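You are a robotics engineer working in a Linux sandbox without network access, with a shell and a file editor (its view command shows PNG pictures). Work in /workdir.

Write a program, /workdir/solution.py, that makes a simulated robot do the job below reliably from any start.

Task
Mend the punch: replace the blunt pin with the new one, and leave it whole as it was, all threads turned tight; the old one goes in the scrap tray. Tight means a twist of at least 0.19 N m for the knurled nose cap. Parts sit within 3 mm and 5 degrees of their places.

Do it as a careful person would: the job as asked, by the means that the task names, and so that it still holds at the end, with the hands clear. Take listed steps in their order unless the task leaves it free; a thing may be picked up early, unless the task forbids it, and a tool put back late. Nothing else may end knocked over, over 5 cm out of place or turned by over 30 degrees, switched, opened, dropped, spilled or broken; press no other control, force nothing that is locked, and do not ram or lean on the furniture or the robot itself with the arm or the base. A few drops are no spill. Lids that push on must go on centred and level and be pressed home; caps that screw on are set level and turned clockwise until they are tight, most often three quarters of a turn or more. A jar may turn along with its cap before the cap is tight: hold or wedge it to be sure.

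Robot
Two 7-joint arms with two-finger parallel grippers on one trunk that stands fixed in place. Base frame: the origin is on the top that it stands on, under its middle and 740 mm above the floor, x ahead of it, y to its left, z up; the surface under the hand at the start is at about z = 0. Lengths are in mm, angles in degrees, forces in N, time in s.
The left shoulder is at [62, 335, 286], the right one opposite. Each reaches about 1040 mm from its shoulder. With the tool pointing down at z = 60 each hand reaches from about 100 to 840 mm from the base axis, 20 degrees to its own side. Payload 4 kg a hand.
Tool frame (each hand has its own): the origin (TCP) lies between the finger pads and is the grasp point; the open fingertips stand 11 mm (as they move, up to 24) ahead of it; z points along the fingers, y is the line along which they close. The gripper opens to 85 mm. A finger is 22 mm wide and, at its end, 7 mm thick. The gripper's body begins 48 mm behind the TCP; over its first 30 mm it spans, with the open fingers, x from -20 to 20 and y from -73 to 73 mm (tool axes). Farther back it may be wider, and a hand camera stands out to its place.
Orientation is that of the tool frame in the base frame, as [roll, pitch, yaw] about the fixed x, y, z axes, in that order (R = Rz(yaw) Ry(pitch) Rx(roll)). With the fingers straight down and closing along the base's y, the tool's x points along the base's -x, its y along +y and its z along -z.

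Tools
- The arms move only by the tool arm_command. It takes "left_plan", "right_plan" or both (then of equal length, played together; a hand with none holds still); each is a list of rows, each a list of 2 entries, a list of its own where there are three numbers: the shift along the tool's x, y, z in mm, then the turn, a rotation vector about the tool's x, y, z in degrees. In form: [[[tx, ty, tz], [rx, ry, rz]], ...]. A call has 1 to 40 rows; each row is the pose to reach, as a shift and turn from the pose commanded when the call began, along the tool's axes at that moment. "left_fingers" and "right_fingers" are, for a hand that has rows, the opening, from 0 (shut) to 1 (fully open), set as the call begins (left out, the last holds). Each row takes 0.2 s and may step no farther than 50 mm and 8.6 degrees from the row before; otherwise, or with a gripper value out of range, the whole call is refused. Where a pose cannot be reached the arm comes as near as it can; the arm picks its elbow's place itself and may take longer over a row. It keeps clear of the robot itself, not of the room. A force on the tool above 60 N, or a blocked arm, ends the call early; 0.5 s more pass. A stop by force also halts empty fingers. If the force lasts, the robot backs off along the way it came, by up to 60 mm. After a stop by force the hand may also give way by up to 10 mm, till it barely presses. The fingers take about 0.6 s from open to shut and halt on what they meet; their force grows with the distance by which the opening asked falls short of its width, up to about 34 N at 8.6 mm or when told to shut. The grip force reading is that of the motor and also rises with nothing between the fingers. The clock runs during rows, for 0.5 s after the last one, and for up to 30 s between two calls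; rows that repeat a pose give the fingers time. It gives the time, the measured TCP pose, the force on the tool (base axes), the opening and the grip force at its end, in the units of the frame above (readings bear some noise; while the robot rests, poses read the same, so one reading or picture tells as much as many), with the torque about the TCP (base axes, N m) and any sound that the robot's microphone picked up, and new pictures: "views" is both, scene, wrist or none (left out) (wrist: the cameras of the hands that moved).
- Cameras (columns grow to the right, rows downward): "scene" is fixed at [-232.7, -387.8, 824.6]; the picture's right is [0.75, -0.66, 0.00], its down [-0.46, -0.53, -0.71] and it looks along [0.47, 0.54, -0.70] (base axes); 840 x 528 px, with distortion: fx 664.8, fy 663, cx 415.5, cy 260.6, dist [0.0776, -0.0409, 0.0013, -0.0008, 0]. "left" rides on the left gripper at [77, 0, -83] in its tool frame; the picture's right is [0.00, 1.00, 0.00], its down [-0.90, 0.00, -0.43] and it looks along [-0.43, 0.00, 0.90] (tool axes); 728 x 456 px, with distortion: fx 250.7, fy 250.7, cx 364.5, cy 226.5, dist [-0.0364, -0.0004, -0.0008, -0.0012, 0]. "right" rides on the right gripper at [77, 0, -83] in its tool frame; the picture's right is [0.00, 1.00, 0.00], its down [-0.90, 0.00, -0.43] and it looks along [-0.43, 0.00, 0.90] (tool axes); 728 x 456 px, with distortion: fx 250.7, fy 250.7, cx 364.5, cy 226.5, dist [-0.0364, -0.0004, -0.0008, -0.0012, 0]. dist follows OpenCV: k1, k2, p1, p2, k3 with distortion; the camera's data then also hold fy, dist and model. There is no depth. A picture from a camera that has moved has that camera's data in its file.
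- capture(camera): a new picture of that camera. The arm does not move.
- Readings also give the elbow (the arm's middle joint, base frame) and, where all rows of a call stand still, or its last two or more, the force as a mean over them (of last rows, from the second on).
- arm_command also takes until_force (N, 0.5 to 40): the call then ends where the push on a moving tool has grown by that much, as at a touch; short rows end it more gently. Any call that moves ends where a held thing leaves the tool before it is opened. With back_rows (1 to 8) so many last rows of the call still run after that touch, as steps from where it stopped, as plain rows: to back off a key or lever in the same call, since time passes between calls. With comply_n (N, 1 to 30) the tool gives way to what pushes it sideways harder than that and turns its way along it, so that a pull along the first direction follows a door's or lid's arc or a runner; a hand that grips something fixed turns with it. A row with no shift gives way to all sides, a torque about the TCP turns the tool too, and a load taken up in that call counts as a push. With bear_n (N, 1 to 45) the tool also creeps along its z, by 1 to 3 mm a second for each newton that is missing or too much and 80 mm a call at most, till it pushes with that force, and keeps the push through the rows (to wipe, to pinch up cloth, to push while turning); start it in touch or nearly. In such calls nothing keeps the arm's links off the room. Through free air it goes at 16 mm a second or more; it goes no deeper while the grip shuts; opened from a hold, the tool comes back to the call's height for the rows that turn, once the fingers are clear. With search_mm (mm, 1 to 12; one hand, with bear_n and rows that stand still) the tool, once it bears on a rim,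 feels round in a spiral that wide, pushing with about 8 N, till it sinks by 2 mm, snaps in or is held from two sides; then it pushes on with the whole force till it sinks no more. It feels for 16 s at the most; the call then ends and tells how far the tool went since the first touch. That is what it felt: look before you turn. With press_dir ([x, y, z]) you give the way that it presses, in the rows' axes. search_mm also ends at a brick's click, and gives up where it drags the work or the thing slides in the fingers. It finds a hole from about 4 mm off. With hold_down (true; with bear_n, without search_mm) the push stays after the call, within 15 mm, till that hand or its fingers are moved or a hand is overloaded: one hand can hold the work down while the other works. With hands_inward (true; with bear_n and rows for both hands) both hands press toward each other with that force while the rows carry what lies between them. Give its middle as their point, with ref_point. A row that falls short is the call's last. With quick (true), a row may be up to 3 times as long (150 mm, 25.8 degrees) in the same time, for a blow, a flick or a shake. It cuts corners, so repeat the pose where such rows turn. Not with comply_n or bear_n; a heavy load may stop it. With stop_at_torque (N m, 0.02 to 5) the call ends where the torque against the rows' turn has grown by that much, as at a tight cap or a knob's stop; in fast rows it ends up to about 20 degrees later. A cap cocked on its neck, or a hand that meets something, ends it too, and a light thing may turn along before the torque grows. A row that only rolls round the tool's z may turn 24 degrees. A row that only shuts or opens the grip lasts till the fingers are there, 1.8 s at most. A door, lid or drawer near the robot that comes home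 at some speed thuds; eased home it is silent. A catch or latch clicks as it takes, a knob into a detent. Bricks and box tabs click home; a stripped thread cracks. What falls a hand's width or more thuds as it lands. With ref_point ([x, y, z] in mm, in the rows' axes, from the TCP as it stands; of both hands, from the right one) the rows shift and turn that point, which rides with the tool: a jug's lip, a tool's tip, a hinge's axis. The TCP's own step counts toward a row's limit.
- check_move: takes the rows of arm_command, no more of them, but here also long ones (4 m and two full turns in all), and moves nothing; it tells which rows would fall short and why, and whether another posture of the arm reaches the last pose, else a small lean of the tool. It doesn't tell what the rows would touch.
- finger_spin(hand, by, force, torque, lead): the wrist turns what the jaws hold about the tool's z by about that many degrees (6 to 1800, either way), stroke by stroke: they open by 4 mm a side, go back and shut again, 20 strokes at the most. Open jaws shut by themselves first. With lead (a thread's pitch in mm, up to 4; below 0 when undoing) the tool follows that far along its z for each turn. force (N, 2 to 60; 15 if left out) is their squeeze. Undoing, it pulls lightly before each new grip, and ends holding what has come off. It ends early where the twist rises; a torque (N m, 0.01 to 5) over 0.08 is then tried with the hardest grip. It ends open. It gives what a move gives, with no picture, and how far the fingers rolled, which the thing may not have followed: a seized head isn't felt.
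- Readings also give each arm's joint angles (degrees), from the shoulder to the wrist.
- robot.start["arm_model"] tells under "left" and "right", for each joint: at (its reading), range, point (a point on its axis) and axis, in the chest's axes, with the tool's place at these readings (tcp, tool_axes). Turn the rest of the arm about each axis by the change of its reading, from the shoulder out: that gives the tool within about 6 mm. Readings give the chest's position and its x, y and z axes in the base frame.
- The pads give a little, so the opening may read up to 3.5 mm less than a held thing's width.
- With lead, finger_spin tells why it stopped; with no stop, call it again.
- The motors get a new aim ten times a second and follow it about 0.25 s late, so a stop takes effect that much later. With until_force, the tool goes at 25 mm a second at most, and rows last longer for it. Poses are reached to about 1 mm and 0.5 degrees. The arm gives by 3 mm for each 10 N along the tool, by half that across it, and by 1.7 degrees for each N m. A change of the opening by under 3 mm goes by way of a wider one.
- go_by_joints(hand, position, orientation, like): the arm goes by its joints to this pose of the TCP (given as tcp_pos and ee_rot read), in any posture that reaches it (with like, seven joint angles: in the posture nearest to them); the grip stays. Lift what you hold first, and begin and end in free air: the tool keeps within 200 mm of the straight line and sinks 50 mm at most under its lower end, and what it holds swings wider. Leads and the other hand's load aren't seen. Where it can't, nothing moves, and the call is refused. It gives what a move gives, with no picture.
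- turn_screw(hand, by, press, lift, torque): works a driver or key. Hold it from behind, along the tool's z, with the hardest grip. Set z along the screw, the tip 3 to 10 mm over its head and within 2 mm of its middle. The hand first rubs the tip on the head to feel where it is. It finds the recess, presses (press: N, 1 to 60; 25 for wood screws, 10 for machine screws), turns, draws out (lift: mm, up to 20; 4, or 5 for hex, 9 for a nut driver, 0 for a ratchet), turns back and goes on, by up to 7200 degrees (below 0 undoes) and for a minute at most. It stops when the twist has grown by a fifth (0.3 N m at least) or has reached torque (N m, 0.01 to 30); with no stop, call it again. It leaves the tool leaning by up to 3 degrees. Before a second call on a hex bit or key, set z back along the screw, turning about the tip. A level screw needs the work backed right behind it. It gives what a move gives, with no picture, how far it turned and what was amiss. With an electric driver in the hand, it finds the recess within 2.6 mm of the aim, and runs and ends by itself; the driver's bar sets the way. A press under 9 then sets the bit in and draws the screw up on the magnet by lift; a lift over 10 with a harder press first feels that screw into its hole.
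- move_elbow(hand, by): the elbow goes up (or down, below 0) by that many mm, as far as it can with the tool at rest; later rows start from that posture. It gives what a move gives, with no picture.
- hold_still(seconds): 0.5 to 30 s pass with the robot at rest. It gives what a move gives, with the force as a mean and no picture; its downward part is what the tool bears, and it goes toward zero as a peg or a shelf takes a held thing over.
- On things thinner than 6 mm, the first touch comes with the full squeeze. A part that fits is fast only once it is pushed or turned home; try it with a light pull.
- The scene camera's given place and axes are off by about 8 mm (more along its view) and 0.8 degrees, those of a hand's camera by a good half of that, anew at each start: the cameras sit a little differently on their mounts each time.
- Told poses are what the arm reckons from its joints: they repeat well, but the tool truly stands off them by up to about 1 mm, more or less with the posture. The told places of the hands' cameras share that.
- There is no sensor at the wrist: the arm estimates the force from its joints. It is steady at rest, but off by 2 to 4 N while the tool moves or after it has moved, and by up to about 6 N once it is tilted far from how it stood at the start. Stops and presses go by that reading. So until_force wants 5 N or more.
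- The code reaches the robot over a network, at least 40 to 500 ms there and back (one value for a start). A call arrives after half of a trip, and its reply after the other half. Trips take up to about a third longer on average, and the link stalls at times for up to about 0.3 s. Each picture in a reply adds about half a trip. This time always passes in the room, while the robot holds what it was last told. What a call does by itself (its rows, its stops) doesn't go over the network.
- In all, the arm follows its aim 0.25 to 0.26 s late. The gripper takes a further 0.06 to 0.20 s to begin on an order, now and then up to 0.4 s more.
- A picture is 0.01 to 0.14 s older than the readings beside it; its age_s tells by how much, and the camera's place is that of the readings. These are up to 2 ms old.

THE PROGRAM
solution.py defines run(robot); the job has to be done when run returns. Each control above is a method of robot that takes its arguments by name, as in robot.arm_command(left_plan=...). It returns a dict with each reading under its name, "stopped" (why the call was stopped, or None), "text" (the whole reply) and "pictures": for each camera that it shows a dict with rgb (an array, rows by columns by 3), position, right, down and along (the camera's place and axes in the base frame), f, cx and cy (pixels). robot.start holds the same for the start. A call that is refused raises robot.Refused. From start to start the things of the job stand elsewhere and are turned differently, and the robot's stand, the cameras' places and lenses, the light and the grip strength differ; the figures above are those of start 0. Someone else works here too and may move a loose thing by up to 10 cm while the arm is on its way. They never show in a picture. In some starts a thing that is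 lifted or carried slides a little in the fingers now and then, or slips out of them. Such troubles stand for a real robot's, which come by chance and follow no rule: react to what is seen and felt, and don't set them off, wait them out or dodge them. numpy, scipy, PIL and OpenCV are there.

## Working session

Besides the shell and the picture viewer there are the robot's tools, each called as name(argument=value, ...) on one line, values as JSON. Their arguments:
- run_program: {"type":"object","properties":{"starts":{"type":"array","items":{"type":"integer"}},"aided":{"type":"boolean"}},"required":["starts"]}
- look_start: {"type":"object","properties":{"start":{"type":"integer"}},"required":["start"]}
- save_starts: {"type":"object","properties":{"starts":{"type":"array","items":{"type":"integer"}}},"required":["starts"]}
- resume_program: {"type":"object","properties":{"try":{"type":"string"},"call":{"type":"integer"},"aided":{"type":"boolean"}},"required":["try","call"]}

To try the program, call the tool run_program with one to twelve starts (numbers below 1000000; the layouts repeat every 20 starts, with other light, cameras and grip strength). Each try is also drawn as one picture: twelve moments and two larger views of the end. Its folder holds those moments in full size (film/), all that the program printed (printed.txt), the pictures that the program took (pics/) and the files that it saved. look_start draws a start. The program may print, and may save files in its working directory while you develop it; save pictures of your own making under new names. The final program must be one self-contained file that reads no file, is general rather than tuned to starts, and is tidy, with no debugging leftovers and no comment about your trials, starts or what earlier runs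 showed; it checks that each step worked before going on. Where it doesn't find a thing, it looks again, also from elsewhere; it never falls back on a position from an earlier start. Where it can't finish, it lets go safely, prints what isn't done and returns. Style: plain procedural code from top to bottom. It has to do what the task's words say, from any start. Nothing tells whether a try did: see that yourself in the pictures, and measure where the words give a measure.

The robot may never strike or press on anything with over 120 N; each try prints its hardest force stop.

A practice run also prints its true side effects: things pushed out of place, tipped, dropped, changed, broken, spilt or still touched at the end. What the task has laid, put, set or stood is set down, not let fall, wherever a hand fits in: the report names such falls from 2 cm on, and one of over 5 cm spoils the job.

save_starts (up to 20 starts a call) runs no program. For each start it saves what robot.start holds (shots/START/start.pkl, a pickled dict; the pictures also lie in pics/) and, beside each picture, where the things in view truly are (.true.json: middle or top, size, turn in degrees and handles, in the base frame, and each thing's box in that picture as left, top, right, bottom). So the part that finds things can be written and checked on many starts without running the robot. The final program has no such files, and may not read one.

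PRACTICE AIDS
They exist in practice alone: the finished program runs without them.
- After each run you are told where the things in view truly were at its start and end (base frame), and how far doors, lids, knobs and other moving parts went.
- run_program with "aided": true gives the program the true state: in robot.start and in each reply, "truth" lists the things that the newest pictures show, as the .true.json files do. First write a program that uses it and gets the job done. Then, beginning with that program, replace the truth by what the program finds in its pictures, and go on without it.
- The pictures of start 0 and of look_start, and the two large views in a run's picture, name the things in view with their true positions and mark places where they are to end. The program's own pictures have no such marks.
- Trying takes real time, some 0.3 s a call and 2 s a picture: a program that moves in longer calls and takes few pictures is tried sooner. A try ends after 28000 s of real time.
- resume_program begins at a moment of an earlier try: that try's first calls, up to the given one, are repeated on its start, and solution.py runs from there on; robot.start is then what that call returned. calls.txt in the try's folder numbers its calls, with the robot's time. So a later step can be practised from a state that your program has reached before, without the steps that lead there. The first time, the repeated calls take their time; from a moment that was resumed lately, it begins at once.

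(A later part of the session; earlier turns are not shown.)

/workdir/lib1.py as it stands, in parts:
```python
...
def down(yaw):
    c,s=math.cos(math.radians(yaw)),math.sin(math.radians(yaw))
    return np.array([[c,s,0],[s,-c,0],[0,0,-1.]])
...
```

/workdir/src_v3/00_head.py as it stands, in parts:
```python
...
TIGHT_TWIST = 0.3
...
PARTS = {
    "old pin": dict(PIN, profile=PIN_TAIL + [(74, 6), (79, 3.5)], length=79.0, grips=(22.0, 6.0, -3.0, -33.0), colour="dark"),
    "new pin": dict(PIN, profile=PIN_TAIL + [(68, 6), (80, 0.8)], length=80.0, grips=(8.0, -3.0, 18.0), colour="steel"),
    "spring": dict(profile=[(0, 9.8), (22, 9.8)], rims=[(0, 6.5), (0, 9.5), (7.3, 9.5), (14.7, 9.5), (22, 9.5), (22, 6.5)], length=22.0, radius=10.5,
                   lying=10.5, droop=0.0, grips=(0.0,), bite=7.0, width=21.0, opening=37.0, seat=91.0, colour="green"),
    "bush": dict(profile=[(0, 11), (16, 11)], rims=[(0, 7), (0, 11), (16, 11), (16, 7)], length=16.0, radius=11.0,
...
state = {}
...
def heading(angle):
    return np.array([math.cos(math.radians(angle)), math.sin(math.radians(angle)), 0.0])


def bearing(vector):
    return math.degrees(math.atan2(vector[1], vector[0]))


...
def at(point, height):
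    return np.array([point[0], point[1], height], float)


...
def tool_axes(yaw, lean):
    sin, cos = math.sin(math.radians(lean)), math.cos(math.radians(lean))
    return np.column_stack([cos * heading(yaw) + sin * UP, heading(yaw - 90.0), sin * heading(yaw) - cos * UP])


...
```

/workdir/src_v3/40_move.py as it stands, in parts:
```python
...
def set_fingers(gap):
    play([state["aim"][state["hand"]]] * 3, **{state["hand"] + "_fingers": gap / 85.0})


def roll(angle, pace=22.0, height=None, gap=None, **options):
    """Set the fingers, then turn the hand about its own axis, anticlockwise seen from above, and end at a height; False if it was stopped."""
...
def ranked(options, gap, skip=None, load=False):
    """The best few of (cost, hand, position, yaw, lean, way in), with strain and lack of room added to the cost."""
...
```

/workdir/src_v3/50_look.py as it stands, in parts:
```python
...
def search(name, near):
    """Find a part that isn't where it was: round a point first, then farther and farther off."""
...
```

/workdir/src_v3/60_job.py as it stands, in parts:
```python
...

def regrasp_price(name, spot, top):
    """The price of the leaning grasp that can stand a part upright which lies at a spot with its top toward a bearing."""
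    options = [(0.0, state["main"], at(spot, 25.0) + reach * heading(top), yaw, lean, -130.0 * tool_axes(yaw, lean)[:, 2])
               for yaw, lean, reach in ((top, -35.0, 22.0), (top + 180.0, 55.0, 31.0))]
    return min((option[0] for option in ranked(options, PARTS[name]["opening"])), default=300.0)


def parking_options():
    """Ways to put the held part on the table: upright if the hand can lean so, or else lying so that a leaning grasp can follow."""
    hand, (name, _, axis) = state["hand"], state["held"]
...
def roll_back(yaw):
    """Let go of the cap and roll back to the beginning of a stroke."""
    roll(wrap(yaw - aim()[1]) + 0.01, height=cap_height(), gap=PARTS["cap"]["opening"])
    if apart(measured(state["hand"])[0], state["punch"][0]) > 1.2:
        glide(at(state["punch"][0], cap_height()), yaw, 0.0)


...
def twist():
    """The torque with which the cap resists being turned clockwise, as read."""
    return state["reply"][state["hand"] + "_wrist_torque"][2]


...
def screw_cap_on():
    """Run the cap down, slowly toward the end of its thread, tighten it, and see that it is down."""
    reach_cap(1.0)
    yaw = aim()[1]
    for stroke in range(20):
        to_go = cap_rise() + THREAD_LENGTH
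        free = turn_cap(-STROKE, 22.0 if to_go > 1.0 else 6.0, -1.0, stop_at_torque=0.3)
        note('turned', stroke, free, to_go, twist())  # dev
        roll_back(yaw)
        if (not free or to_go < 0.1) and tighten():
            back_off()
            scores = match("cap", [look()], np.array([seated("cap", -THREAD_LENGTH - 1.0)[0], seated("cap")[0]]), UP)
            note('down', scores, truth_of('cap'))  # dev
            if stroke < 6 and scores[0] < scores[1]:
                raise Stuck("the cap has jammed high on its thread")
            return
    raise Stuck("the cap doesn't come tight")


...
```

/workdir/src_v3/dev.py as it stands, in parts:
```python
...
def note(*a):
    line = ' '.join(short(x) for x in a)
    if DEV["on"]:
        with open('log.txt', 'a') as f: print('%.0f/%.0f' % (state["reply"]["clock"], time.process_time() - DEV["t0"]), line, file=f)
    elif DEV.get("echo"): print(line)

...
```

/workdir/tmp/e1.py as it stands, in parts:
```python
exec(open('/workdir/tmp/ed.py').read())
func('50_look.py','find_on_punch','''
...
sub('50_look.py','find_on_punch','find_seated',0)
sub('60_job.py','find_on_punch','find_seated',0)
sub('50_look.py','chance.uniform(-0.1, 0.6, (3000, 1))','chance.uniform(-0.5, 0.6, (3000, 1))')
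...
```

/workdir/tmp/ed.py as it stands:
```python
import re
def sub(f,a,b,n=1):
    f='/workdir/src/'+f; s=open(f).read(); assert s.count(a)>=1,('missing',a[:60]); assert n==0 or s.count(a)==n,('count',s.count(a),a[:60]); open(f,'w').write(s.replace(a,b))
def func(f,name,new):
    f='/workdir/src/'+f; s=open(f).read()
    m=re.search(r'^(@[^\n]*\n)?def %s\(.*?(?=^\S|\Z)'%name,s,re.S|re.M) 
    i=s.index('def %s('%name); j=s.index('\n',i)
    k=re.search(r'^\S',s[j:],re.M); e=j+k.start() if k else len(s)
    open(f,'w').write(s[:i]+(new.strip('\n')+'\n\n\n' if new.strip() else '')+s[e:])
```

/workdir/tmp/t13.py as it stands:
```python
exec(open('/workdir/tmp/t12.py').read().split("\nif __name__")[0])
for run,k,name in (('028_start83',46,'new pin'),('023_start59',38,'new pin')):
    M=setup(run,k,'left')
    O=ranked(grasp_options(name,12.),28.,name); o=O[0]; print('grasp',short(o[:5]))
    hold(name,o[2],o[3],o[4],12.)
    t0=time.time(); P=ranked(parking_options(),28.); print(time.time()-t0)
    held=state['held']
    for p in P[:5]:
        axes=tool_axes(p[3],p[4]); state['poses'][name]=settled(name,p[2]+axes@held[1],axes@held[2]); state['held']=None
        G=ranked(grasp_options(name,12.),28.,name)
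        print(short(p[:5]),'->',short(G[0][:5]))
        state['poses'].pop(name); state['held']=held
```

```bash
cd /workdir && awk -F/ '$1>=310 && $1<=392' runs/030_start219/log.txt | grep -v 'elbow' | cut -c1-260; echo; sed -n '/===== fit the new pin/,/===== fit the spring/p' runs/030_start239/log.txt | cut -c1-200
```

```text
310/18 SEARCH old pin [228.0 -311.0 0.00] (24 25) ((213.0 -308.0 13.0) 95 -7.0)
310/19 sighting old pin (0.99 [213.9 -309.0 12.7] [0.03 0.99 -0.10]) TRUE [213.0, -308.0, 13.0] tilt 95 yaw -7.0
310/19 ===== fit the new pin
310/19 approach left 189.6 [219.3 233.3 27.5] -14.3 -15.0
316/19   mv l [242.7 227.3 117.6] [-14 -15] e [1.15 -0.71 -0.38] F [1.30 1.30 1.30] Tz 0.00 g 85.2 j [20 18 -7 131 -1 46 -12]  
318/19   mv l [243.2 227.0 117.4] [-14 -15] e [0.47 -0.35 -0.39] F [1.20 0.90 1.10] Tz 0.02 g 28.4 j [20 18 -7 131 -1 46 -12] {'left_fingers': 0.32941176470588235} 
318/19   pic 26
318/19 confirm new pin 0.90 [227.6 232.3 8.7] [-0.96 0.25 -0.10] shift [5.7 -0.30 0.00] TRUE [222.0, 235.0, 9.0] tilt 95 yaw -129.0
318/19   still new pin 0.91 TRUE [222.0, 235.0, 9.0] tilt 95 yaw -129.0
319/19   mv l [248.0 227.1 116.2] [-14 -15] e [0.62 0.30 -0.36] F [2.60 2.20 2.10] Tz 0.01 g 28.4 j [20 19 -6 131 -1 46 -11]  
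324/19   mv l [225.0 233.0 27.5] [-14 -15] e [-0.76 0.12 -0.19] F [2.00 1.10 1.00] Tz -0.01 g 28.4 j [22 34 -5 140 0 22 -13] {'until_force': 7.0} 
326/19   mv l [225.0 233.0 27.5] [-14 -15] e [-0.36 0.52 -0.09] F [0.70 0.50 2.30] Tz 0.00 g 11.6 j [22 33 -5 140 0 22 -13] {'left_fingers': 0.0} 
327/19   mv l [225.0 233.0 35.5] [-14 -15] e [-0.46 0.22 -0.29] F [1.20 1.10 -1.40] Tz -0.08 g 11.6 j [22 32 -6 139 0 24 -13]  
329/19   mv l [246.7 227.4 119.4] [-14 -15] e [-0.14 0.38 -0.38] F [2.90 1.30 -0.60] Tz -0.15 g 11.6 j [20 18 -7 131 -1 46 -11]  
329/23 approach left 58.6 [201.6 104.5 29.3] 0.00 -20.6
334/23   mv l [246.7 227.4 151.3] [-14 -15] e [0.56 -0.12 -0.35] F [1.30 1.10 0.60] Tz -0.01 g 11.6 j [19 14 -7 128 -1 54 -11]  
336/23   mv l [201.6 104.5 151.3] [0 -21] e [-0.18 -0.84 0.05] F [0.70 0.90 -0.10] Tz 0.06 g 11.6 j [33 20 -12 121 -12 55 -36]  
336/23   mv l [201.6 104.5 121.3] [0 -21] e [0.52 0.36 -1.05] F [1.60 1.20 -0.20] Tz -0.02 g 11.6 j [33 24 -12 123 -12 49 -35]  
336/23   pic 27 new pin believed [203.8 105.0 101.5] TRUE [197.0, 105.0, 102.0] tilt 90 yaw -89.0
342/23   mv l [201.6 104.5 41.3] [0 -21] e [-0.18 0.46 0.15] F [1.50 0.80 1.70] Tz -0.08 g 11.6 j [33 36 -12 127 -13 34 -32] {'until_force': 7.0} 
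344/23   mv l [201.6 104.5 21.3] [0 -21] e [-0.58 0.46 7.3] F [1.20 1.80 1.50] Tz 0.07 g 11.6 j [34 38 -12 127 -13 31 -32] {'until_force': 6} (stopped in row 9 (left hand): the force on the tool changed by as much as was asked; the commanded pose now lies on t
347/23   mv l [201.0 105.0 28.6] [0 -21] e [0.10 -0.10 -0.10] F [1.40 2.00 2.50] Tz 0.09 g 28.0 j [34 38 -12 127 -13 31 -32] {'left_fingers': 0.32941176470588235} 
350/23   mv l [234.4 104.6 118.0] [0 -21] e [-0.03 -0.32 -0.30] F [1.90 0.40 1.90] Tz -0.06 g 27.6 j [30 26 -10 119 -11 51 -32]  
350/23   pic 28
350/23 confirm new pin 0.93 [196.8 104.3 8.7] [-1.00 -0.00 -0.10] shift [-6.0 -0.70 0.00] TRUE [195.0, 105.0, 9.0] tilt 95 yaw -115.0
350/23 approach left 65.7 [165.6 104.2 24.3] -359.9 55.0
353/23   mv l [234.4 104.6 307.9] [0 -20] e [-0.23 0.38 -0.20] F [1.50 0.50 0.00] Tz -0.08 g 27.6 j [29 9 -11 100 -11 86 -38]  
356/23   mv l [36.7 104.0 307.9] [0 55] e [0.04 -0.33 0.20] F [-1.20 2.40 -2.30] Tz -0.44 g 27.6 j [11 -41 -96 113 13 78 -107]  
358/23   mv l [36.7 104.0 114.5] [0 55] e [-0.06 -0.73 -0.11] F [0.40 3.9 -3.4] Tz -0.52 g 28.0 j [-2 -61 -117 123 -6 54 -113]  
362/23   mv l [36.6 103.7 114.5] [0 55] e [-0.13 0.13 -0.05] F [-1.10 3.4 -3.6] Tz -0.53 g 27.6 j [-29 -44 -160 124 29 59 -156] {'left_fingers': 0.32941176470588235} 
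362/23   pic 29
362/23 confirm new pin 1.03 [195.9 103.7 8.7] [-1.00 -0.00 -0.10] shift [-0.90 -0.60 0.00] TRUE [195.0, 105.0, 9.0] tilt 95 yaw -115.0
362/23   still new pin 1.01 TRUE [195.0, 105.0, 9.0] tilt 95 yaw -115.0
363/23   mv l [36.4 103.4 114.1] [0 55] e [0.23 0.27 0.32] F [-0.80 2.30 -0.80] Tz -0.45 g 27.6 j [-28 -44 -158 124 28 58 -155]  
372/23   mv l [164.7 103.6 24.3] [0 55] e [-0.35 -0.24 -0.46] F [1.30 3.6 -2.90] Tz -0.45 g 27.6 j [-30 -68 -138 136 24 17 -145] {'until_force': 7.0} 
373/23   mv l [164.7 103.6 24.3] [0 55] e [-0.45 -0.04 -0.46] F [0.00 4.3 -2.10] Tz -0.56 g 12.0 j [-30 -68 -138 136 24 17 -145] {'left_fingers': 0.0} 
374/23   mv l [164.7 103.6 32.3] [0 55] e [-0.35 -0.04 -0.46] F [1.20 3.6 -3.1] Tz -0.67 g 12.0 j [-30 -66 -138 137 26 18 -146]  
377/23   mv l [45.3 103.4 115.8] [0 55] e [0.01 0.25 -0.24] F [-2.00 3.2 -3.0] Tz -0.52 g 12.0 j [-18 -47 -143 124 19 54 -143]  
377/24 approach left 6.9 [218.9 -61.4 133.0] 30.0 -40.6
380/24   mv l [45.3 103.4 305.9] [0 55] e [0.51 0.55 -0.82] F [-0.70 4.4 -3.8] Tz -0.64 g 11.6 j [-10 -20 -136 114 29 86 -135]  
381/24   mv l [45.3 103.4 305.9] [0 25] e [-0.89 0.25 0.18] F [-0.30 1.40 -2.90] Tz -0.16 g 11.6 j [-10 3 -131 114 24 82 -127]  
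384/24   mv l [218.9 -61.4 305.9] [26 -19] e [-18.7 18.7 0.98] F [0.90 0.90 1.40] Tz 0.01 g 0.00 j [-84 -23 -116 92 -37 88 -54]  (heard: thud stopped in row 8 (left hand): the held thing left the tool; the commanded pose is now the measured one)
385/24 DROPPED new pin [193.7 -44.8 272.4]
387/24   mv l [200.2 -42.7 306.9] [26 -19] e [-1.40 0.40 0.00] F [0.60 1.90 1.80] Tz 0.02 g 85.2 j [-83 -23 -116 93 -37 88 -54] {'left_fingers': 1.0} 
387/24 approach left 59.4 [211.2 -35.1 178.0] 29.1 0.00
389/24   mv l [211.2 -35.1 178.0] [29 0] e [-2.06 0.80 0.10] F [-0.40 2.70 -0.60] Tz -0.04 g 85.2 j [-71 -34 -114 106 -34 63 -59]  
389/24   pic 30
389/24 approach left 59.4 [200.2 -63.7 178.0] -70.9 0.00
392/24   mv l [205.2 -49.2 178.0] [-21 0] e [-0.08 0.32 0.07] F [1.60 2.70 1.00] Tz -0.07 g 85.2 j [-78 -30 -127 104 -27 60 -18]  

307/17 ===== fit the new pin
307/17 approach left 189.5 [223.8 233.6 27.9] -14.2 -25.0
312/17   mv l [264.5 223.3 118.0] [-14 -25] e [0.50 -1.17 0.72] F [-0.60 -0.10 -1.20] Tz -0.03 g 28.5 j [55 32 44 122 -22 63 19]  
314/17   mv l [264.7 222.7 118.3] [-14 -25] e [0.15 -0.48 0.26] F [-0.60 0.00 -1.40] Tz -0.03 g 28.5 j [55 32 44 122 -22 63 19] {'left_fingers': 0.32941176470588235} 
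314/17   pic 27
314/17 confirm new pin 1.01 [224.0 233.6 8.7] [-0.96 0.26 -0.10] shift [1.50 -0.30 0.00] TRUE [222.0, 235.0, 9.0] tilt 95 yaw -129.0
314/17   still new pin 1.01 TRUE [222.0, 235.0, 9.0] tilt 95 yaw -129.0
314/17   still spring 1.06 TRUE [203.0, 55.0, 11.0] tilt 0 yaw -89.0
315/17   mv l [265.7 222.3 117.8] [-15 -25] e [0.46 -0.35 0.66] F [-0.70 0.10 -0.10] Tz 0.05 g 28.5 j [55 32 44 121 -22 63 19]  
321/17   mv l [225.3 233.3 27.9] [-15 -25] e [-0.16 0.83 -0.17] F [0.20 -0.60 -1.00] Tz -0.08 g 28.5 j [49 42 35 132 -34 44 30] {'until_force': 7.0} 
322/17   mv l [225.3 233.3 27.9] [-15 -25] e [-0.06 0.53 0.13] F [0.70 -0.30 -0.40] Tz -0.01 g 11.5 j [49 42 35 132 -34 44 30] {'left_fingers': 0.0} 
323/17   mv l [225.3 233.3 35.9] [-15 -25] e [0.04 0.93 -0.07] F [-0.70 -0.10 -1.60] Tz 0.01 g 11.5 j [50 41 36 132 -33 45 29]  
325/17   mv l [263.0 223.0 119.8] [-15 -25] e [0.47 0.21 0.08] F [-0.60 -0.40 -0.40] Tz 0.08 g 11.5 j [55 31 44 122 -21 63 19]  
325/21 approach left 58.1 [430.1 106.9 29.3] 45.0 -30.5
329/21   mv l [263.0 223.0 151.3] [-15 -25] e [0.27 0.21 0.48] F [-0.80 -0.80 -1.90] Tz -0.05 g 11.5 j [57 27 46 120 -18 68 16]  
332/21   mv l [430.1 106.9 151.3] [45 -25] e [-0.31 0.41 -0.12] F [-0.50 -0.60 -0.70] Tz 0.04 g 11.5 j [46 42 51 96 -49 82 -24]  
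333/21   mv l [430.1 106.9 151.3] [45 -30] e [-0.31 -0.29 0.38] F [-0.30 0.50 -1.00] Tz 0.11 g 11.5 j [42 44 49 94 -50 87 -23]  
334/21   mv l [430.1 106.9 121.3] [45 -30] e [-0.11 0.51 -0.72] F [-0.20 0.20 -1.10] Tz 0.06 g 11.5 j [42 47 48 96 -53 84 -19]  
334/21   pic 28 new pin believed [428.0 105.5 101.8] TRUE [426.0, 104.0, 101.0] tilt 86 yaw -25.0
339/21   mv l [430.1 106.9 41.3] [45 -30] e [-0.01 -0.39 -0.22] F [-0.30 0.30 -1.00] Tz 0.15 g 11.5 j [40 55 44 98 -59 78 -13] {'until_force': 7.0} 
342/21   mv l [430.1 106.9 21.3] [45 -30] e [0.09 -0.59 10.1] F [-0.90 -0.60 -0.80] Tz 0.07 g 11.5 j [39 56 43 98 -59 77 -13] {'until_force': 6} (stopped in row 8 (left hand): the force on the tool ch
345/21   mv l [430.2 106.3 31.4] [45 -30] e [0.00 -0.10 0.00] F [-0.20 -0.20 0.00] Tz 0.01 g 27.8 j [39 56 43 98 -59 77 -13] {'left_fingers': 0.32941176470588235} 
346/21   mv l [466.1 142.1 117.9] [45 -30] e [-0.15 1.18 0.70] F [-1.80 -0.30 -0.20] Tz 0.11 g 27.8 j [35 50 47 90 -51 87 -18]  
346/21   pic 29
346/21 confirm new pin 0.88 [425.5 103.6 8.7] [-0.76 -0.64 -0.10] shift [-2.70 -0.70 0.00] TRUE [425.0, 102.0, 9.0] tilt 95 yaw -70.0
346/21 approach left 59.5 [401.6 83.5 24.3] -320.0 55.0
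353/21   mv l [302.9 0.52 117.9] [40 55] e [-0.33 1.28 0.13] F [2.30 -1.10 1.30] Tz 0.33 g 27.8 j [104 53 32 98 25 65 -134]  
354/21   mv l [302.9 0.52 114.5] [40 55] e [0.17 0.48 -0.01] F [2.40 -1.60 1.90] Tz 0.35 g 27.8 j [104 53 31 98 25 65 -134]  
355/21   mv l [303.0 0.76 114.5] [40 55] e [-0.02 0.34 0.10] F [1.70 -1.90 2.10] Tz 0.31 g 27.8 j [104 53 31 98 25 65 -134] {'left_fingers': 0.32941176470588235} 
355/21   pic 30
355/21 confirm new pin 1.05 [425.8 100.9 8.7] [-0.69 -0.72 -0.10] shift [0.30 -2.70 0.00] TRUE [425.0, 102.0, 9.0] tilt 95 yaw -70.0
355/21   still bush 1.42 TRUE [327.0, 30.0, 8.0] tilt 0 yaw -60.0
355/21   still new pin 1.05 TRUE [425.0, 102.0, 9.0] tilt 95 yaw -70.0
358/21   mv l [316.0 -13.1 113.2] [46 55] e [-0.60 -0.04 1.03] F [1.40 -1.70 1.60] Tz 0.26 g 27.8 j [99 56 31 89 21 71 -132]  
366/21   mv l [404.1 78.4 24.3] [46 55] e [-0.14 -0.26 -0.06] F [2.20 -2.10 1.10] Tz 0.39 g 27.8 j [91 65 34 102 26 47 -136] {'until_force': 7.0} 
368/21   mv l [404.1 78.4 24.3] [46 55] e [-0.24 -0.46 0.04] F [3.1 -2.00 1.80] Tz 0.46 g 11.5 j [91 65 34 102 26 47 -136] {'left_fingers': 0.0} 
369/21   mv l [404.1 78.4 32.3] [46 55] e [-0.54 -0.16 0.04] F [2.50 -1.60 0.60] Tz 0.42 g 11.5 j [91 64 35 102 26 47 -135]  
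371/21   mv l [320.8 -8.1 116.3] [46 55] e [-0.51 0.07 0.78] F [1.40 -2.10 1.00] Tz 0.34 g 11.5 j [99 56 31 90 22 71 -132]  
371/21 approach left 6.0 [216.2 -57.0 132.9] 45.0 -40.5
373/21   mv l [320.8 -8.1 191.9] [46 55] e [-0.61 0.27 -0.13] F [2.90 -1.20 1.00] Tz 0.44 g 11.5 j [100 48 33 89 24 78 -128]  
376/21   mv l [216.2 -57.0 191.9] [45 -41] e [0.60 -0.68 0.77] F [-1.40 -0.70 -0.30] Tz 0.02 g 11.5 j [42 26 4 114 -51 60 -48]  
377/21   mv l [216.2 -57.0 185.9] [45 -41] e [-0.50 0.32 0.27] F [0.40 -0.40 0.00] Tz -0.05 g 11.5 j [42 26 4 114 -52 59 -48]  
377/21   pic 31 new pin believed [202.5 -69.8 156.3] TRUE [203.0, -70.0, 156.0] tilt 1 yaw 33.0
379/21   mv l [216.2 -57.0 186.1] [45 -41] e [-0.30 0.32 0.24] F [-0.10 -0.10 -0.10] Tz 0.00 g 11.5 j [42 26 4 114 -52 59 -48]  
384/21   mv l [216.2 -57.0 120.9] [45 -41] e [-0.40 -0.68 6.5] F [-1.40 0.10 0.70] Tz 0.18 g 11.5 j [41 34 2 117 -57 52 -38] {'until_force': 7} (stopped in row 22 (left hand): the force on the tool ch
385/21 fit new pin [-0.40 -0.68 0.47]
387/21   mv l [215.8 -57.7 127.4] [45 -41] e [0.10 0.00 0.00] F [-0.60 0.30 0.50] Tz 0.15 g 27.8 j [41 34 2 117 -57 52 -38] {'left_fingers': 0.32941176470588235} 
388/21   mv l [236.6 -37.0 161.5] [45 -41] e [0.79 0.31 0.38] F [-0.30 0.40 -1.10] Tz 0.10 g 27.8 j [38 29 4 115 -52 58 -42]  
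388/21   pic 32
388/22 on punch new pin 0.85 0.00 TRUE [203.0, -70.0, 97.0] tilt 0 yaw 33.0
388/22 ===== fit the spring
```

View /workdir/runs/030_start219/film.png

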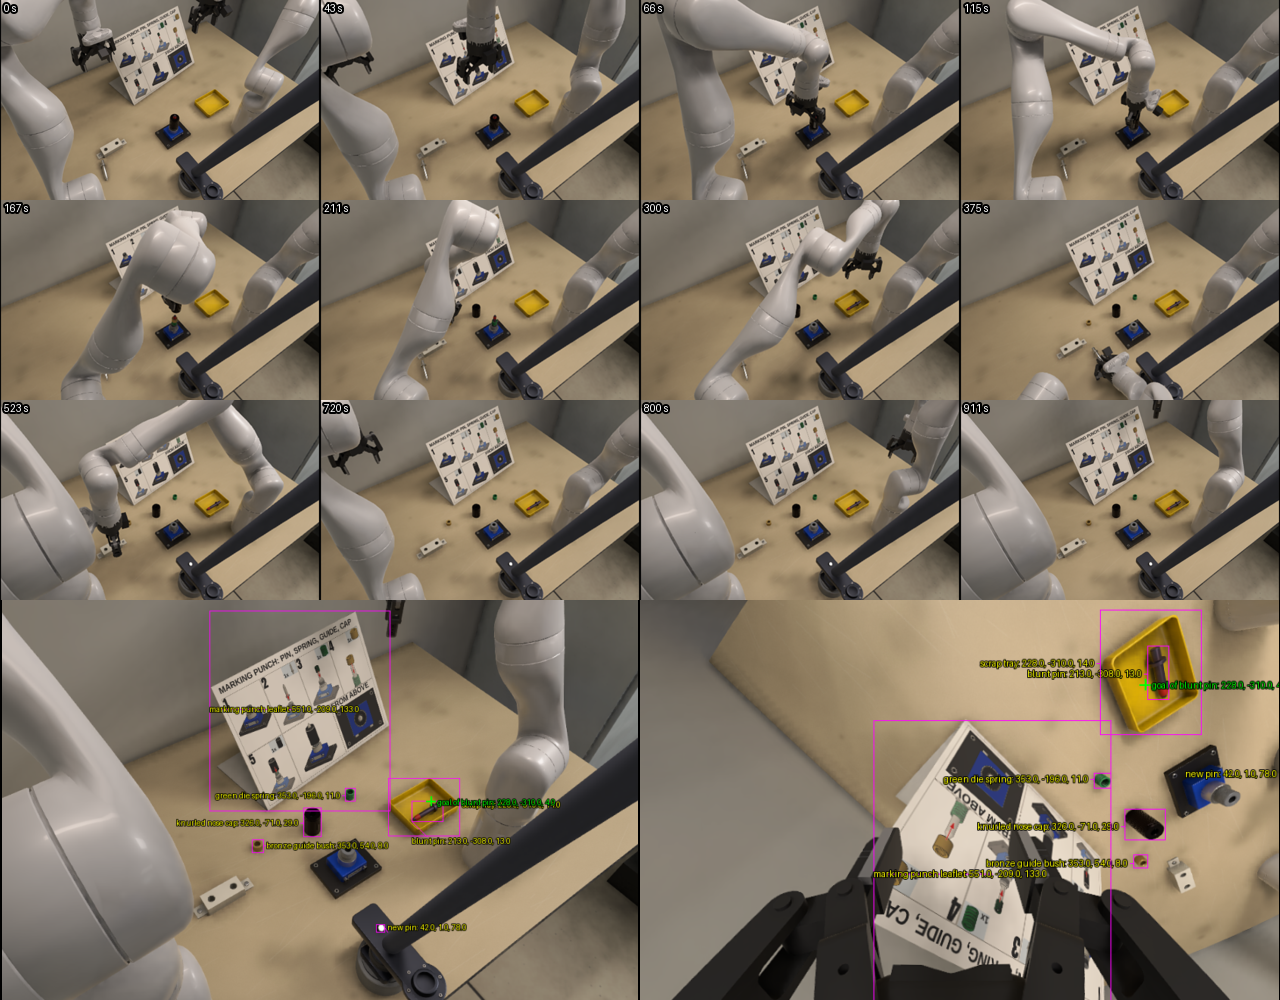

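```bash
cd /workdir && for r in 030_start217 030_start210 030_start218; do echo "## $r"; sed -n '/===== tighten/,$p' runs/$r/log.txt | grep 'turned\|tight\|reach' | cut -c1-110; done; python - <<'E'
import glob,re,numpy as np
free=[];fin=[]
for f in sorted(glob.glob('/workdir/runs/0[23][0-9]_*/log.txt')):
    L=open(f).read().split('===== tighten')
    if len(L)<2: continue
    seq=[];res=[]
    for l in L[1].split('\n'):
        m=re.search(r'Tz (\S+) g (\S+)',l)
        if m and float(m[2])<40 and 'stop_at' not in l: seq.append(float(m[1]))
        if ' turned' in l: seq=[]
        m=re.search(r' tight (\S+) (\S+) (\S+)',l)
        if m: res.append((seq,[float(x) for x in m.groups()])); seq=[]
    if res: print(f.split('/')[-2],' | '.join(' '.join('%.2f'%v for v in s[-15:])+' > %.2f'%r[2] for s,r in res[-1:]))
E
```

```text
## 030_start217
470/22 ===== tighten the cap
490/23 turned 0 True 6.0 0.15
499/23 turned 1 True 5.3 0.29
508/23 turned 2 True 4.7 0.24
518/23 turned 3 True 4.0 -0.02
527/23 turned 4 True 3.3 0.12
537/23 turned 5 False 2.67 -0.01
560/23 tight 0.25 0.10 0.06
564/23 turned 6 True 2.08 0.20
570/23   mv l [255.1 -71.4 109.4] [54 0] e [-0.92 1.02 -0.13] F [-1.70 -1.00 1.30] Tz 0.00 g 52.4 j [29 93 -11
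572/23   mv l [255.1 -71.4 108.4] [53 0] e [-1.92 1.32 1.17] F [-0.80 -2.30 1.00] Tz 0.02 g 36.9 j [29 93 -117
572/23 turned 7 True 1.42 0.02
585/23 turned 8 True 0.75 0.07
593/23 turned 9 False 0.08 0.32
597/23   mv l [253.0 -70.7 108.8] [53 0] e [-0.60 1.30 0.71] F [-0.80 0.30 0.90] Tz -0.08 g 52.4 j [29 93 -117
618/23 tight -0.12 0.21 -0.03
620/23   mv l [254.5 -69.4 108.2] [52 1] e [0.03 1.67 1.55] F [0.70 0.20 0.10] Tz -0.04 g 36.1 j [29 94 -118 1
620/23 turned 10 True 0.78 -0.04
622/23   mv l [254.5 -69.4 108.1] [51 1] e [-0.47 1.97 1.77] F [-0.60 0.50 -0.20] Tz -0.09 g 52.4 j [29 93 -11
625/23   mv l [254.5 -69.3 108.0] [52 1] e [-0.07 1.52 2.14] F [0.30 -1.70 0.20] Tz 0.02 g 36.1 j [29 93 -118 
625/23 turned 11 True 0.11 0.02
639/23 turned 12 False 0.00 -0.12
643/23   mv l [253.4 -69.8 108.3] [53 -1] e [-0.10 1.00 2.55] F [-2.50 0.20 -1.30] Tz 0.15 g 52.4 j [29 93 -11
664/23 tight 0.10 0.25 0.04
666/23   mv l [253.9 -69.9 108.5] [51 0] e [-0.12 1.92 2.57] F [1.80 -1.20 -0.30] Tz -0.06 g 37.2 j [29 93 -11
666/23 turned 13 True 0.24 -0.06
668/23   mv l [253.9 -69.9 108.0] [51 0] e [-0.82 2.52 3.2] F [-1.20 0.30 -0.70] Tz 0.05 g 52.4 j [29 93 -117 
672/23   mv l [254.0 -69.3 108.6] [51 0] e [-0.02 1.12 3.1] F [0.80 -1.00 0.20] Tz 0.02 g 37.2 j [29 93 -118 1
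672/23 turned 14 True 0.00 0.02
700/23 tight 0.17 0.69 0.09
## 030_start210
408/20 ===== tighten the cap
424/20 turned 0 True 6.0 0.14
432/20 turned 1 True 5.3 0.07
439/20 turned 2 False 4.7 0.19
456/20 tight 0.09 0.13 0.16
461/20 turned 3 True 4.4 0.25
465/20   mv l [153.0 -70.3 111.7] [35 0] e [-1.10 0.80 -0.35] F [0.50 -1.20 0.00] Tz -0.02 g 52.3 j [40 93 -11
468/20   mv l [152.5 -70.2 110.5] [35 0] e [-0.00 -0.35 1.08] F [4.0 -5.6 -1.10] Tz 0.10 g 36.0 j [40 92 -118 
468/20 turned 4 True 3.7 0.10
476/20 turned 5 True 3.1 0.14
485/20 turned 6 True 2.40 0.26
499/20 turned 7 True 1.74 0.19
507/20 turned 8 True 1.07 0.12
520/20 turned 9 True 0.40 0.13
528/20 turned 10 False 0.00 0.07
536/20 tight -0.01 0.43 0.15
538/20 turned 11 False 0.00 0.30
552/20 tight 0.27 0.71 0.19
## 030_start218
530/25 ===== tighten the cap
543/25 turned 0 True 6.0 0.08
551/25 turned 1 True 5.3 0.05
558/25 turned 2 True 4.7 0.06
566/25 turned 3 True 4.0 0.03
574/25 turned 4 True 3.3 0.06
582/25 turned 5 True 2.67 -0.07
589/25 turned 6 True 2.00 0.02
597/25 turned 7 True 1.33 0.05
608/25 turned 8 True 0.67 0.18
615/25 turned 9 False 0.00 -0.22
638/25 tight 0.05 0.36 0.07
640/25 turned 10 False 0.00 0.06
648/25 tight 0.05 0.68 0.05
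022_start51 -0.10 -0.01 -0.09 0.02 0.37 > -0.21
022_start52 -0.10 0.47 > -0.11
024_start60 -0.04 0.31 0.35 0.28 0.40 > 0.05
024_start61 0.06 0.44 0.39 0.49 > -0.01
024_start62 0.16 0.35 0.49 0.37 0.44 0.49 0.50 0.47 0.55 0.57 > 0.10
024_start63 0.01 0.30 0.43 > 0.04
024_start64 0.03 0.16 0.18 0.16 0.13 0.20 0.33 0.30 0.42 0.48 > -0.04
024_start65 -0.13 0.31 > -0.22
024_start66 0.05 0.34 0.37 0.32 0.39 0.35 0.43 0.73 > -0.04
025_start67 -0.08 0.27 0.34 > -0.03
025_start68 0.10 0.46 0.36 0.36 0.36 0.50 0.47 0.55 > 0.05
025_start69 0.09 0.07 0.14 0.33 0.50 > -0.07
025_start70 -0.08 0.14 0.25 0.32 0.37 > -0.04
025_start71 -0.01 0.40 > 0.05
025_start72 -0.01 0.58 > 0.05
025_start73 -0.03 0.07 0.00 0.00 0.07 0.24 0.26 0.20 0.12 0.17 0.15 0.17 0.18 0.19 0.52 > -0.18
025_start79 -0.08 0.21 0.24 0.18 0.15 0.42 > -0.23
026_start74 0.03 0.13 0.28 0.27 0.42 0.36 0.51 > 0.13
026_start75 -0.36 -0.07 -0.13 0.24 > -0.18
026_start76 -0.01 0.04 0.30 0.45 > -0.06
026_start77 -0.04 0.29 0.26 0.53 > 0.02
026_start78 0.02 0.53 > -0.06
026_start80 -0.07 0.44 > -0.11
026_start81 0.12 0.21 0.27 0.03 0.16 0.35 0.41 0.46 0.39 0.41 0.34 0.68 > 0.12
026_start82 -0.05 0.52 > 0.02
030_start210 0.27 0.52 0.39 0.35 0.24 0.19 0.27 0.42 0.71 > 0.19
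030_start211 -0.01 0.42 > 0.04
030_start212 0.10 0.59 > -0.02
030_start213 0.06 0.39 0.36 0.40 0.44 0.40 0.47 > 0.09
030_start214 -0.01 0.29 0.25 0.20 0.09 0.03 -0.05 -0.07 0.07 0.23 0.34 0.33 0.27 0.27 0.34 > -0.18
030_start215 0.00 0.19 0.26 0.55 > -0.17
030_start216 0.05 0.24 0.27 0.32 0.28 0.42 0.33 0.40 0.35 0.35 0.31 0.46 > 0.07
030_start217 0.17 0.32 0.42 0.39 0.42 0.45 0.48 0.48 0.52 0.57 0.52 0.51 0.50 0.69 > 0.09
030_start218 0.05 0.68 > 0.05
030_start231 0.14 0.15 0.16 0.14 0.15 0.17 0.15 0.16 0.14 0.14 0.13 0.13 0.14 0.14 0.14 > 0.17
030_start239 0.03 0.49 > 0.04
```

```bash
cd /workdir && cat > tmp/e2.py <<'E'
exec(open('/workdir/tmp/ed.py').read())
func('60_job.py','tighten','''
def tighten(yaw):
    """Turn the cap on in small steps, let go and roll back; True if it bore a twist that shows it tight."""
    set_fingers(0.0)
    rest = twist()
    for _ in range(14):
        roll(-1.5)
        if twist() - rest > TIGHT_TWIST + 0.1:
            break
    loaded = twist()
    set_fingers(PARTS["cap"]["opening"])
    note('tight', rest, loaded, twist())  # dev
    borne = loaded - twist()
    roll_back(yaw)
    return borne > TIGHT_TWIST
''')
sub('60_job.py','and tighten():','and tighten(yaw) and tighten(yaw):')
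sub('60_job.py','toward the end of its thread, tighten it, and see that it is down.','toward the end of its thread, until it has twice proved tight, and see that it is down.')
func('60_job.py','regrasp_price','''
def regrasp_price(name, spot, top):
    """The price of the leaning grasp that can stand a part upright which lies at a spot with its top toward a bearing."""
    options = []
    for yaw, lean, shift in ((top, -35.0, 22.0), (top + 180.0, 55.0, 31.0)):
        position, way = at(spot, 25.0) + shift * heading(top), -130.0 * tool_axes(yaw, lean)[:, 2]
        options.append((0.5 * max(0.0, 220.0 - position[0] - way[0]), state["main"], position, yaw, lean, way))
    return min((option[0] for option in ranked(options, PARTS[name]["opening"])), default=300.0)
''')
E
python tmp/e2.py && python build.py && python tmp/t13.py
```

```text
1609 lines
grasp (168.0 left [235.6 60.2 25.5] -133.9 0.00)
3.8660225868225098
(63.4 left [183.0 84.5 27.9] -135.0 -5.5) -> (55.8 left [200.6 102.1 24.3] -135.0 55.0)
(64.9 left [274.0 50.6 27.9] 45.0 -5.5) -> (68.3 left [271.5 48.0 27.4] -135.0 -35.0)
(65.4 left [428.5 236.3 27.9] -90.0 -5.5) -> (52.2 left [428.5 261.3 24.3] -90.0 55.0)
(65.4 left [159.8 -195.0 27.9] -180.0 -5.5) -> (64.4 left [175.1 -195.0 27.4] 0.00 -35.0)
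(66.5 left [159.8 -170.0 27.9] -180.0 -5.5) -> (63.2 left [175.1 -170.0 27.4] 0.00 -35.0)
grasp (187.2 left [224.0 233.3 27.9] -15.4 -25.0)
2.9167728424072266
(77.6 left [425.4 77.6 29.5] -135.0 -30.5) -> (60.7 left [442.9 95.1 27.4] 45.0 -35.0)
(81.5 left [500.4 102.6 29.5] -135.0 -30.5) -> (64.7 left [517.9 120.1 27.4] 45.0 -35.0)
(83.3 left [475.4 102.6 29.5] -135.0 -30.5) -> (60.7 left [492.9 120.1 27.4] 45.0 -35.0)
(83.6 left [429.8 82.1 29.5] 45.0 -30.5) -> (66.0 left [405.5 57.7 24.3] -315.0 55.0)
(90.3 left [404.8 107.1 29.5] 45.0 -30.5) -> (60.7 left [380.5 82.7 24.3] -315.0 55.0)
```

run_program(starts=[251,259,279,237,230,220,221,222,223,224,225,226], aided=true)

```text
start 251: the program ran to its end; ended at 98 s after 51 calls; force stops 0; side effects: none; picture: runs/031_start251/film.png
truly, at the start (base frame, mm): new pin middle [482.0, -3.0, 40.0], turned -97.0 degrees; knurled nose cap middle [470.0, -97.0, 94.0], turned 0.0 degrees; blunt pin middle [470.0, -97.0, 97.0], turned 0.0 degrees; scrap tray top [710.0, -72.0, 4.0], turned 0.0 degrees; marking punch leaflet middle [452.0, 187.0, 133.0], turned -8.0 degrees
truly, at the end (base frame, mm): new pin middle [482.0, -3.0, 40.0], turned -97.0 degrees; knurled nose cap middle [470.0, -97.0, 94.0], turned 0.0 degrees; blunt pin middle [470.0, -97.0, 97.0], turned 0.0 degrees; scrap tray top [710.0, -72.0, 4.0], turned 0.0 degrees
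Stopped: the arm didn't get where it was sent. Not done: find the punch, the tray and the new pin; take the cap off; take the bush off; take the spring off; scrap the old pin; fit the new pin; fit the spring; fit the bush; fit the cap; tighten the cap.

start 259: the program ran to its end; ended at 590 s after 322 calls; force stops 0; side effects: none; picture: runs/031_start259/film.png
truly, at the start (base frame, mm): new pin middle [222.0, 234.0, 9.0], turned -129.0 degrees; knurled nose cap middle [203.0, -70.0, 94.0], turned -90.0 degrees; blunt pin middle [203.0, -70.0, 97.0], turned -90.0 degrees; scrap tray top [228.0, -310.0, 4.0], turned -90.0 degrees; marking punch leaflet middle [551.0, -209.0, 133.0], turned -81.0 degrees; scrap tray middle [228.0, -310.0, 14.0], turned -90.0 degrees
truly, at the end (base frame, mm): new pin middle [203.0, -70.0, 97.0], turned 34.0 degrees; knurled nose cap middle [203.0, -70.0, 94.0], turned -99.0 degrees; blunt pin middle [229.0, -306.0, 13.0], turned 179.0 degrees; scrap tray top [228.0, -310.0, 4.0], turned -90.0 degrees; scrap tray middle [228.0, -310.0, 14.0], turned -90.0 degrees; marking punch leaflet middle [551.0, -209.0, 133.0], turned -81.0 degrees
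The punch is mended and the old pin is in the scrap tray.

start 279: the program ran to its end; ended at 574 s after 308 calls; force stops 0; side effects: none; picture: runs/031_start279/film.png
truly, at the start (base frame, mm): new pin middle [222.0, 234.0, 9.0], turned -129.0 degrees; knurled nose cap middle [203.0, -70.0, 94.0], turned -90.0 degrees; blunt pin middle [203.0, -70.0, 97.0], turned -90.0 degrees; scrap tray top [228.0, -310.0, 4.0], turned -90.0 degrees; marking punch leaflet middle [551.0, -209.0, 133.0], turned -81.0 degrees; scrap tray middle [228.0, -310.0, 14.0], turned -90.0 degrees
truly, at the end (base frame, mm): new pin middle [203.0, -70.0, 97.0], turned -33.0 degrees; knurled nose cap middle [203.0, -70.0, 94.0], turned -96.0 degrees; blunt pin middle [223.0, -310.0, 13.0], turned -176.0 degrees; scrap tray top [228.0, -310.0, 4.0], turned -90.0 degrees; scrap tray middle [228.0, -310.0, 14.0], turned -90.0 degrees; marking punch leaflet middle [551.0, -209.0, 133.0], turned -81.0 degrees
The punch is mended and the old pin is in the scrap tray.

start 237: the program ran to its end; ended at 583 s after 311 calls; force stops 0; side effects: none; picture: runs/031_start237/film.png
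truly, at the start (base frame, mm): new pin middle [237.0, -1.0, 40.0], turned -128.0 degrees; knurled nose cap middle [253.0, -70.0, 94.0], turned -90.0 degrees; blunt pin middle [253.0, -70.0, 97.0], turned -90.0 degrees; scrap tray top [278.0, -310.0, 4.0], turned -90.0 degrees; marking punch leaflet middle [568.0, -26.0, 133.0], turned -75.0 degrees; scrap tray middle [278.0, -310.0, 14.0], turned -90.0 degrees
truly, at the end (base frame, mm): new pin middle [253.0, -70.0, 97.0], turned -128.0 degrees; knurled nose cap middle [253.0, -70.0, 94.0], turned 0.0 degrees; blunt pin middle [260.0, -303.0, 13.0], turned -6.0 degrees; scrap tray top [278.0, -310.0, 4.0], turned -90.0 degrees; scrap tray middle [278.0, -310.0, 14.0], turned -90.0 degrees; marking punch leaflet middle [568.0, -26.0, 133.0], turned -75.0 degrees
The punch is mended and the old pin is in the scrap tray.

start 230: the program ran to its end; ended at 590 s after 271 calls; force stops 0; side effects: none; picture: runs/031_start230/film.png
truly, at the start (base frame, mm): new pin middle [227.0, -87.0, 40.0], turned -170.0 degrees; knurled nose cap middle [153.0, -70.0, 94.0], turned -90.0 degrees; blunt pin middle [153.0, -70.0, 97.0], turned -90.0 degrees; scrap tray top [178.0, -310.0, 4.0], turned -90.0 degrees; marking punch leaflet middle [514.0, 45.0, 133.0], turned -93.0 degrees
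truly, at the end (base frame, mm): new pin middle [153.0, -70.0, 97.0], turned -170.0 degrees; knurled nose cap middle [153.0, -70.0, 94.0], turned 66.0 degrees; blunt pin middle [179.0, -307.0, 13.0], turned 170.0 degrees; scrap tray top [178.0, -310.0, 4.0], turned -90.0 degrees; scrap tray middle [178.0, -310.0, 14.0], turned -90.0 degrees; marking punch leaflet middle [514.0, 45.0, 133.0], turned -93.0 degrees
The punch is mended and the old pin is in the scrap tray.

start 220: the program ran to its end; ended at 587 s after 284 calls; force stops 0; side effects: none; picture: runs/031_start220/film.png
truly, at the start (base frame, mm): new pin middle [112.0, 82.0, 40.0], turned -89.0 degrees; knurled nose cap middle [203.0, 80.0, 94.0], turned -90.0 degrees; blunt pin middle [203.0, 80.0, 97.0], turned -90.0 degrees; scrap tray top [228.0, -160.0, 4.0], turned -90.0 degrees; marking punch leaflet middle [528.0, 160.0, 133.0], turned -96.0 degrees; scrap tray middle [228.0, -160.0, 14.0], turned -90.0 degrees
truly, at the end (base frame, mm): new pin middle [203.0, 80.0, 97.0], turned -89.0 degrees; knurled nose cap middle [203.0, 80.0, 94.0], turned 79.0 degrees; blunt pin middle [228.0, -156.0, 13.0], turned -179.0 degrees; scrap tray top [228.0, -160.0, 4.0], turned -90.0 degrees; scrap tray middle [228.0, -160.0, 14.0], turned -90.0 degrees; marking punch leaflet middle [528.0, 160.0, 133.0], turned -96.0 degrees
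The punch is mended and the old pin is in the scrap tray.

start 221: the program ran to its end; ended at 538 s after 316 calls; force stops 0; side effects: none; picture: runs/031_start221/film.png
truly, at the start (base frame, mm): new pin middle [188.0, -89.0, 40.0], turned -91.0 degrees; knurled nose cap middle [153.0, -20.0, 94.0], turned -90.0 degrees; blunt pin middle [153.0, -20.0, 97.0], turned -90.0 degrees; scrap tray top [178.0, -260.0, 4.0], turned -90.0 degrees; marking punch leaflet middle [494.0, -79.0, 133.0], turned -92.0 degrees
truly, at the end (base frame, mm): new pin middle [153.0, -20.0, 97.0], turned -90.0 degrees; knurled nose cap middle [153.0, -20.0, 94.0], turned 66.0 degrees; blunt pin middle [176.0, -255.0, 13.0], turned 160.0 degrees; scrap tray top [178.0, -260.0, 4.0], turned -90.0 degrees; scrap tray middle [178.0, -260.0, 14.0], turned -90.0 degrees; marking punch leaflet middle [494.0, -79.0, 133.0], turned -92.0 degrees
The punch is mended and the old pin is in the scrap tray.

start 222: the program ran to its end; ended at 757 s after 375 calls; force stops 0; side effects: none; picture: runs/031_start222/film.png
truly, at the start (base frame, mm): new pin middle [256.0, 208.0, 40.0], turned 126.0 degrees; knurled nose cap middle [203.0, -20.0, 94.0], turned -90.0 degrees; blunt pin middle [203.0, -20.0, 97.0], turned -90.0 degrees; scrap tray top [228.0, -260.0, 4.0], turned -90.0 degrees; marking punch leaflet middle [617.0, 113.0, 133.0], turned -85.0 degrees; scrap tray middle [228.0, -260.0, 14.0], turned -90.0 degrees
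truly, at the end (base frame, mm): new pin middle [203.0, -20.0, 97.0], turned 126.0 degrees; knurled nose cap middle [203.0, -20.0, 94.0], turned 43.0 degrees; blunt pin middle [227.0, -256.0, 13.0], turned -180.0 degrees; scrap tray top [228.0, -260.0, 4.0], turned -90.0 degrees; scrap tray middle [228.0, -260.0, 14.0], turned -90.0 degrees
The punch is mended and the old pin is in the scrap tray.

start 223: the program ran to its end; ended at 530 s after 292 calls; force stops 0; side effects: none; picture: runs/031_start223/film.png
truly, at the start (base frame, mm): new pin middle [265.0, -2.0, 40.0], turned 70.0 degrees; knurled nose cap middle [253.0, -70.0, 94.0], turned -90.0 degrees; blunt pin middle [253.0, -70.0, 97.0], turned -90.0 degrees; scrap tray top [278.0, -310.0, 4.0], turned -90.0 degrees; marking punch leaflet middle [558.0, -35.0, 133.0], turned -97.0 degrees; scrap tray middle [278.0, -310.0, 14.0], turned -90.0 degrees
truly, at the end (base frame, mm): new pin middle [253.0, -70.0, 97.0], turned 70.0 degrees; knurled nose cap middle [253.0, -70.0, 94.0], turned -91.0 degrees; blunt pin middle [278.0, -306.0, 13.0], turned 3.0 degrees; scrap tray top [278.0, -310.0, 4.0], turned -90.0 degrees; marking punch leaflet middle [558.0, -35.0, 133.0], turned -97.0 degrees; scrap tray middle [278.0, -310.0, 14.0], turned -90.0 degrees
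The punch is mended and the old pin is in the scrap tray.

start 224: the program ran to its end; ended at 544 s after 280 calls; force stops 0; side effects: none; picture: runs/031_start224/film.png
truly, at the start (base frame, mm): new pin middle [150.0, 95.0, 40.0], turned 11.0 degrees; knurled nose cap middle [203.0, 130.0, 94.0], turned -90.0 degrees; blunt pin middle [203.0, 130.0, 97.0], turned -90.0 degrees; scrap tray top [228.0, -110.0, 4.0], turned -90.0 degrees; marking punch leaflet middle [581.0, 144.0, 133.0], turned -94.0 degrees; scrap tray middle [228.0, -110.0, 14.0], turned -90.0 degrees
truly, at the end (base frame, mm): new pin middle [203.0, 130.0, 97.0], turned 11.0 degrees; knurled nose cap middle [203.0, 130.0, 94.0], turned 87.0 degrees; blunt pin middle [230.0, -116.0, 13.0], turned -4.0 degrees; scrap tray top [228.0, -110.0, 4.0], turned -90.0 degrees; scrap tray middle [228.0, -110.0, 14.0], turned -90.0 degrees; marking punch leaflet middle [581.0, 144.0, 133.0], turned -94.0 degrees
The punch is mended and the old pin is in the scrap tray.

start 225: the program ran to its end; ended at 556 s after 274 calls; force stops 0; side effects: none; picture: runs/031_start225/film.png
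truly, at the start (base frame, mm): new pin middle [94.0, 125.0, 40.0], turned 45.0 degrees; knurled nose cap middle [203.0, 130.0, 94.0], turned -90.0 degrees; blunt pin middle [203.0, 130.0, 97.0], turned -90.0 degrees; scrap tray top [228.0, -110.0, 4.0], turned -90.0 degrees; marking punch leaflet middle [570.0, 29.0, 133.0], turned -85.0 degrees; scrap tray middle [228.0, -110.0, 14.0], turned -90.0 degrees
truly, at the end (base frame, mm): new pin middle [203.0, 130.0, 97.0], turned 45.0 degrees; knurled nose cap middle [203.0, 130.0, 94.0], turned 89.0 degrees; blunt pin middle [227.0, -116.0, 13.0], turned 5.0 degrees; scrap tray top [228.0, -110.0, 4.0], turned -90.0 degrees; scrap tray middle [228.0, -110.0, 14.0], turned -90.0 degrees; marking punch leaflet middle [570.0, 29.0, 133.0], turned -85.0 degrees
The punch is mended and the old pin is in the scrap tray.

start 226: the program ran to its end; ended at 529 s after 273 calls; force stops 0; side effects: none; picture: runs/031_start226/film.png
truly, at the start (base frame, mm): new pin middle [155.0, 12.0, 40.0], turned -156.0 degrees; knurled nose cap middle [203.0, 80.0, 94.0], turned -90.0 degrees; blunt pin middle [203.0, 80.0, 97.0], turned -90.0 degrees; scrap tray top [228.0, -160.0, 4.0], turned -90.0 degrees; marking punch leaflet middle [557.0, -52.0, 133.0], turned -70.0 degrees; scrap tray middle [228.0, -160.0, 14.0], turned -90.0 degrees
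truly, at the end (base frame, mm): new pin middle [203.0, 80.0, 97.0], turned -156.0 degrees; knurled nose cap middle [203.0, 80.0, 94.0], turned -2.0 degrees; blunt pin middle [227.0, -156.0, 13.0], turned 177.0 degrees; scrap tray top [228.0, -160.0, 4.0], turned -90.0 degrees; scrap tray middle [228.0, -160.0, 14.0], turned -90.0 degrees; marking punch leaflet middle [557.0, -52.0, 133.0], turned -70.0 degrees
The punch is mended and the old pin is in the scrap tray.
```

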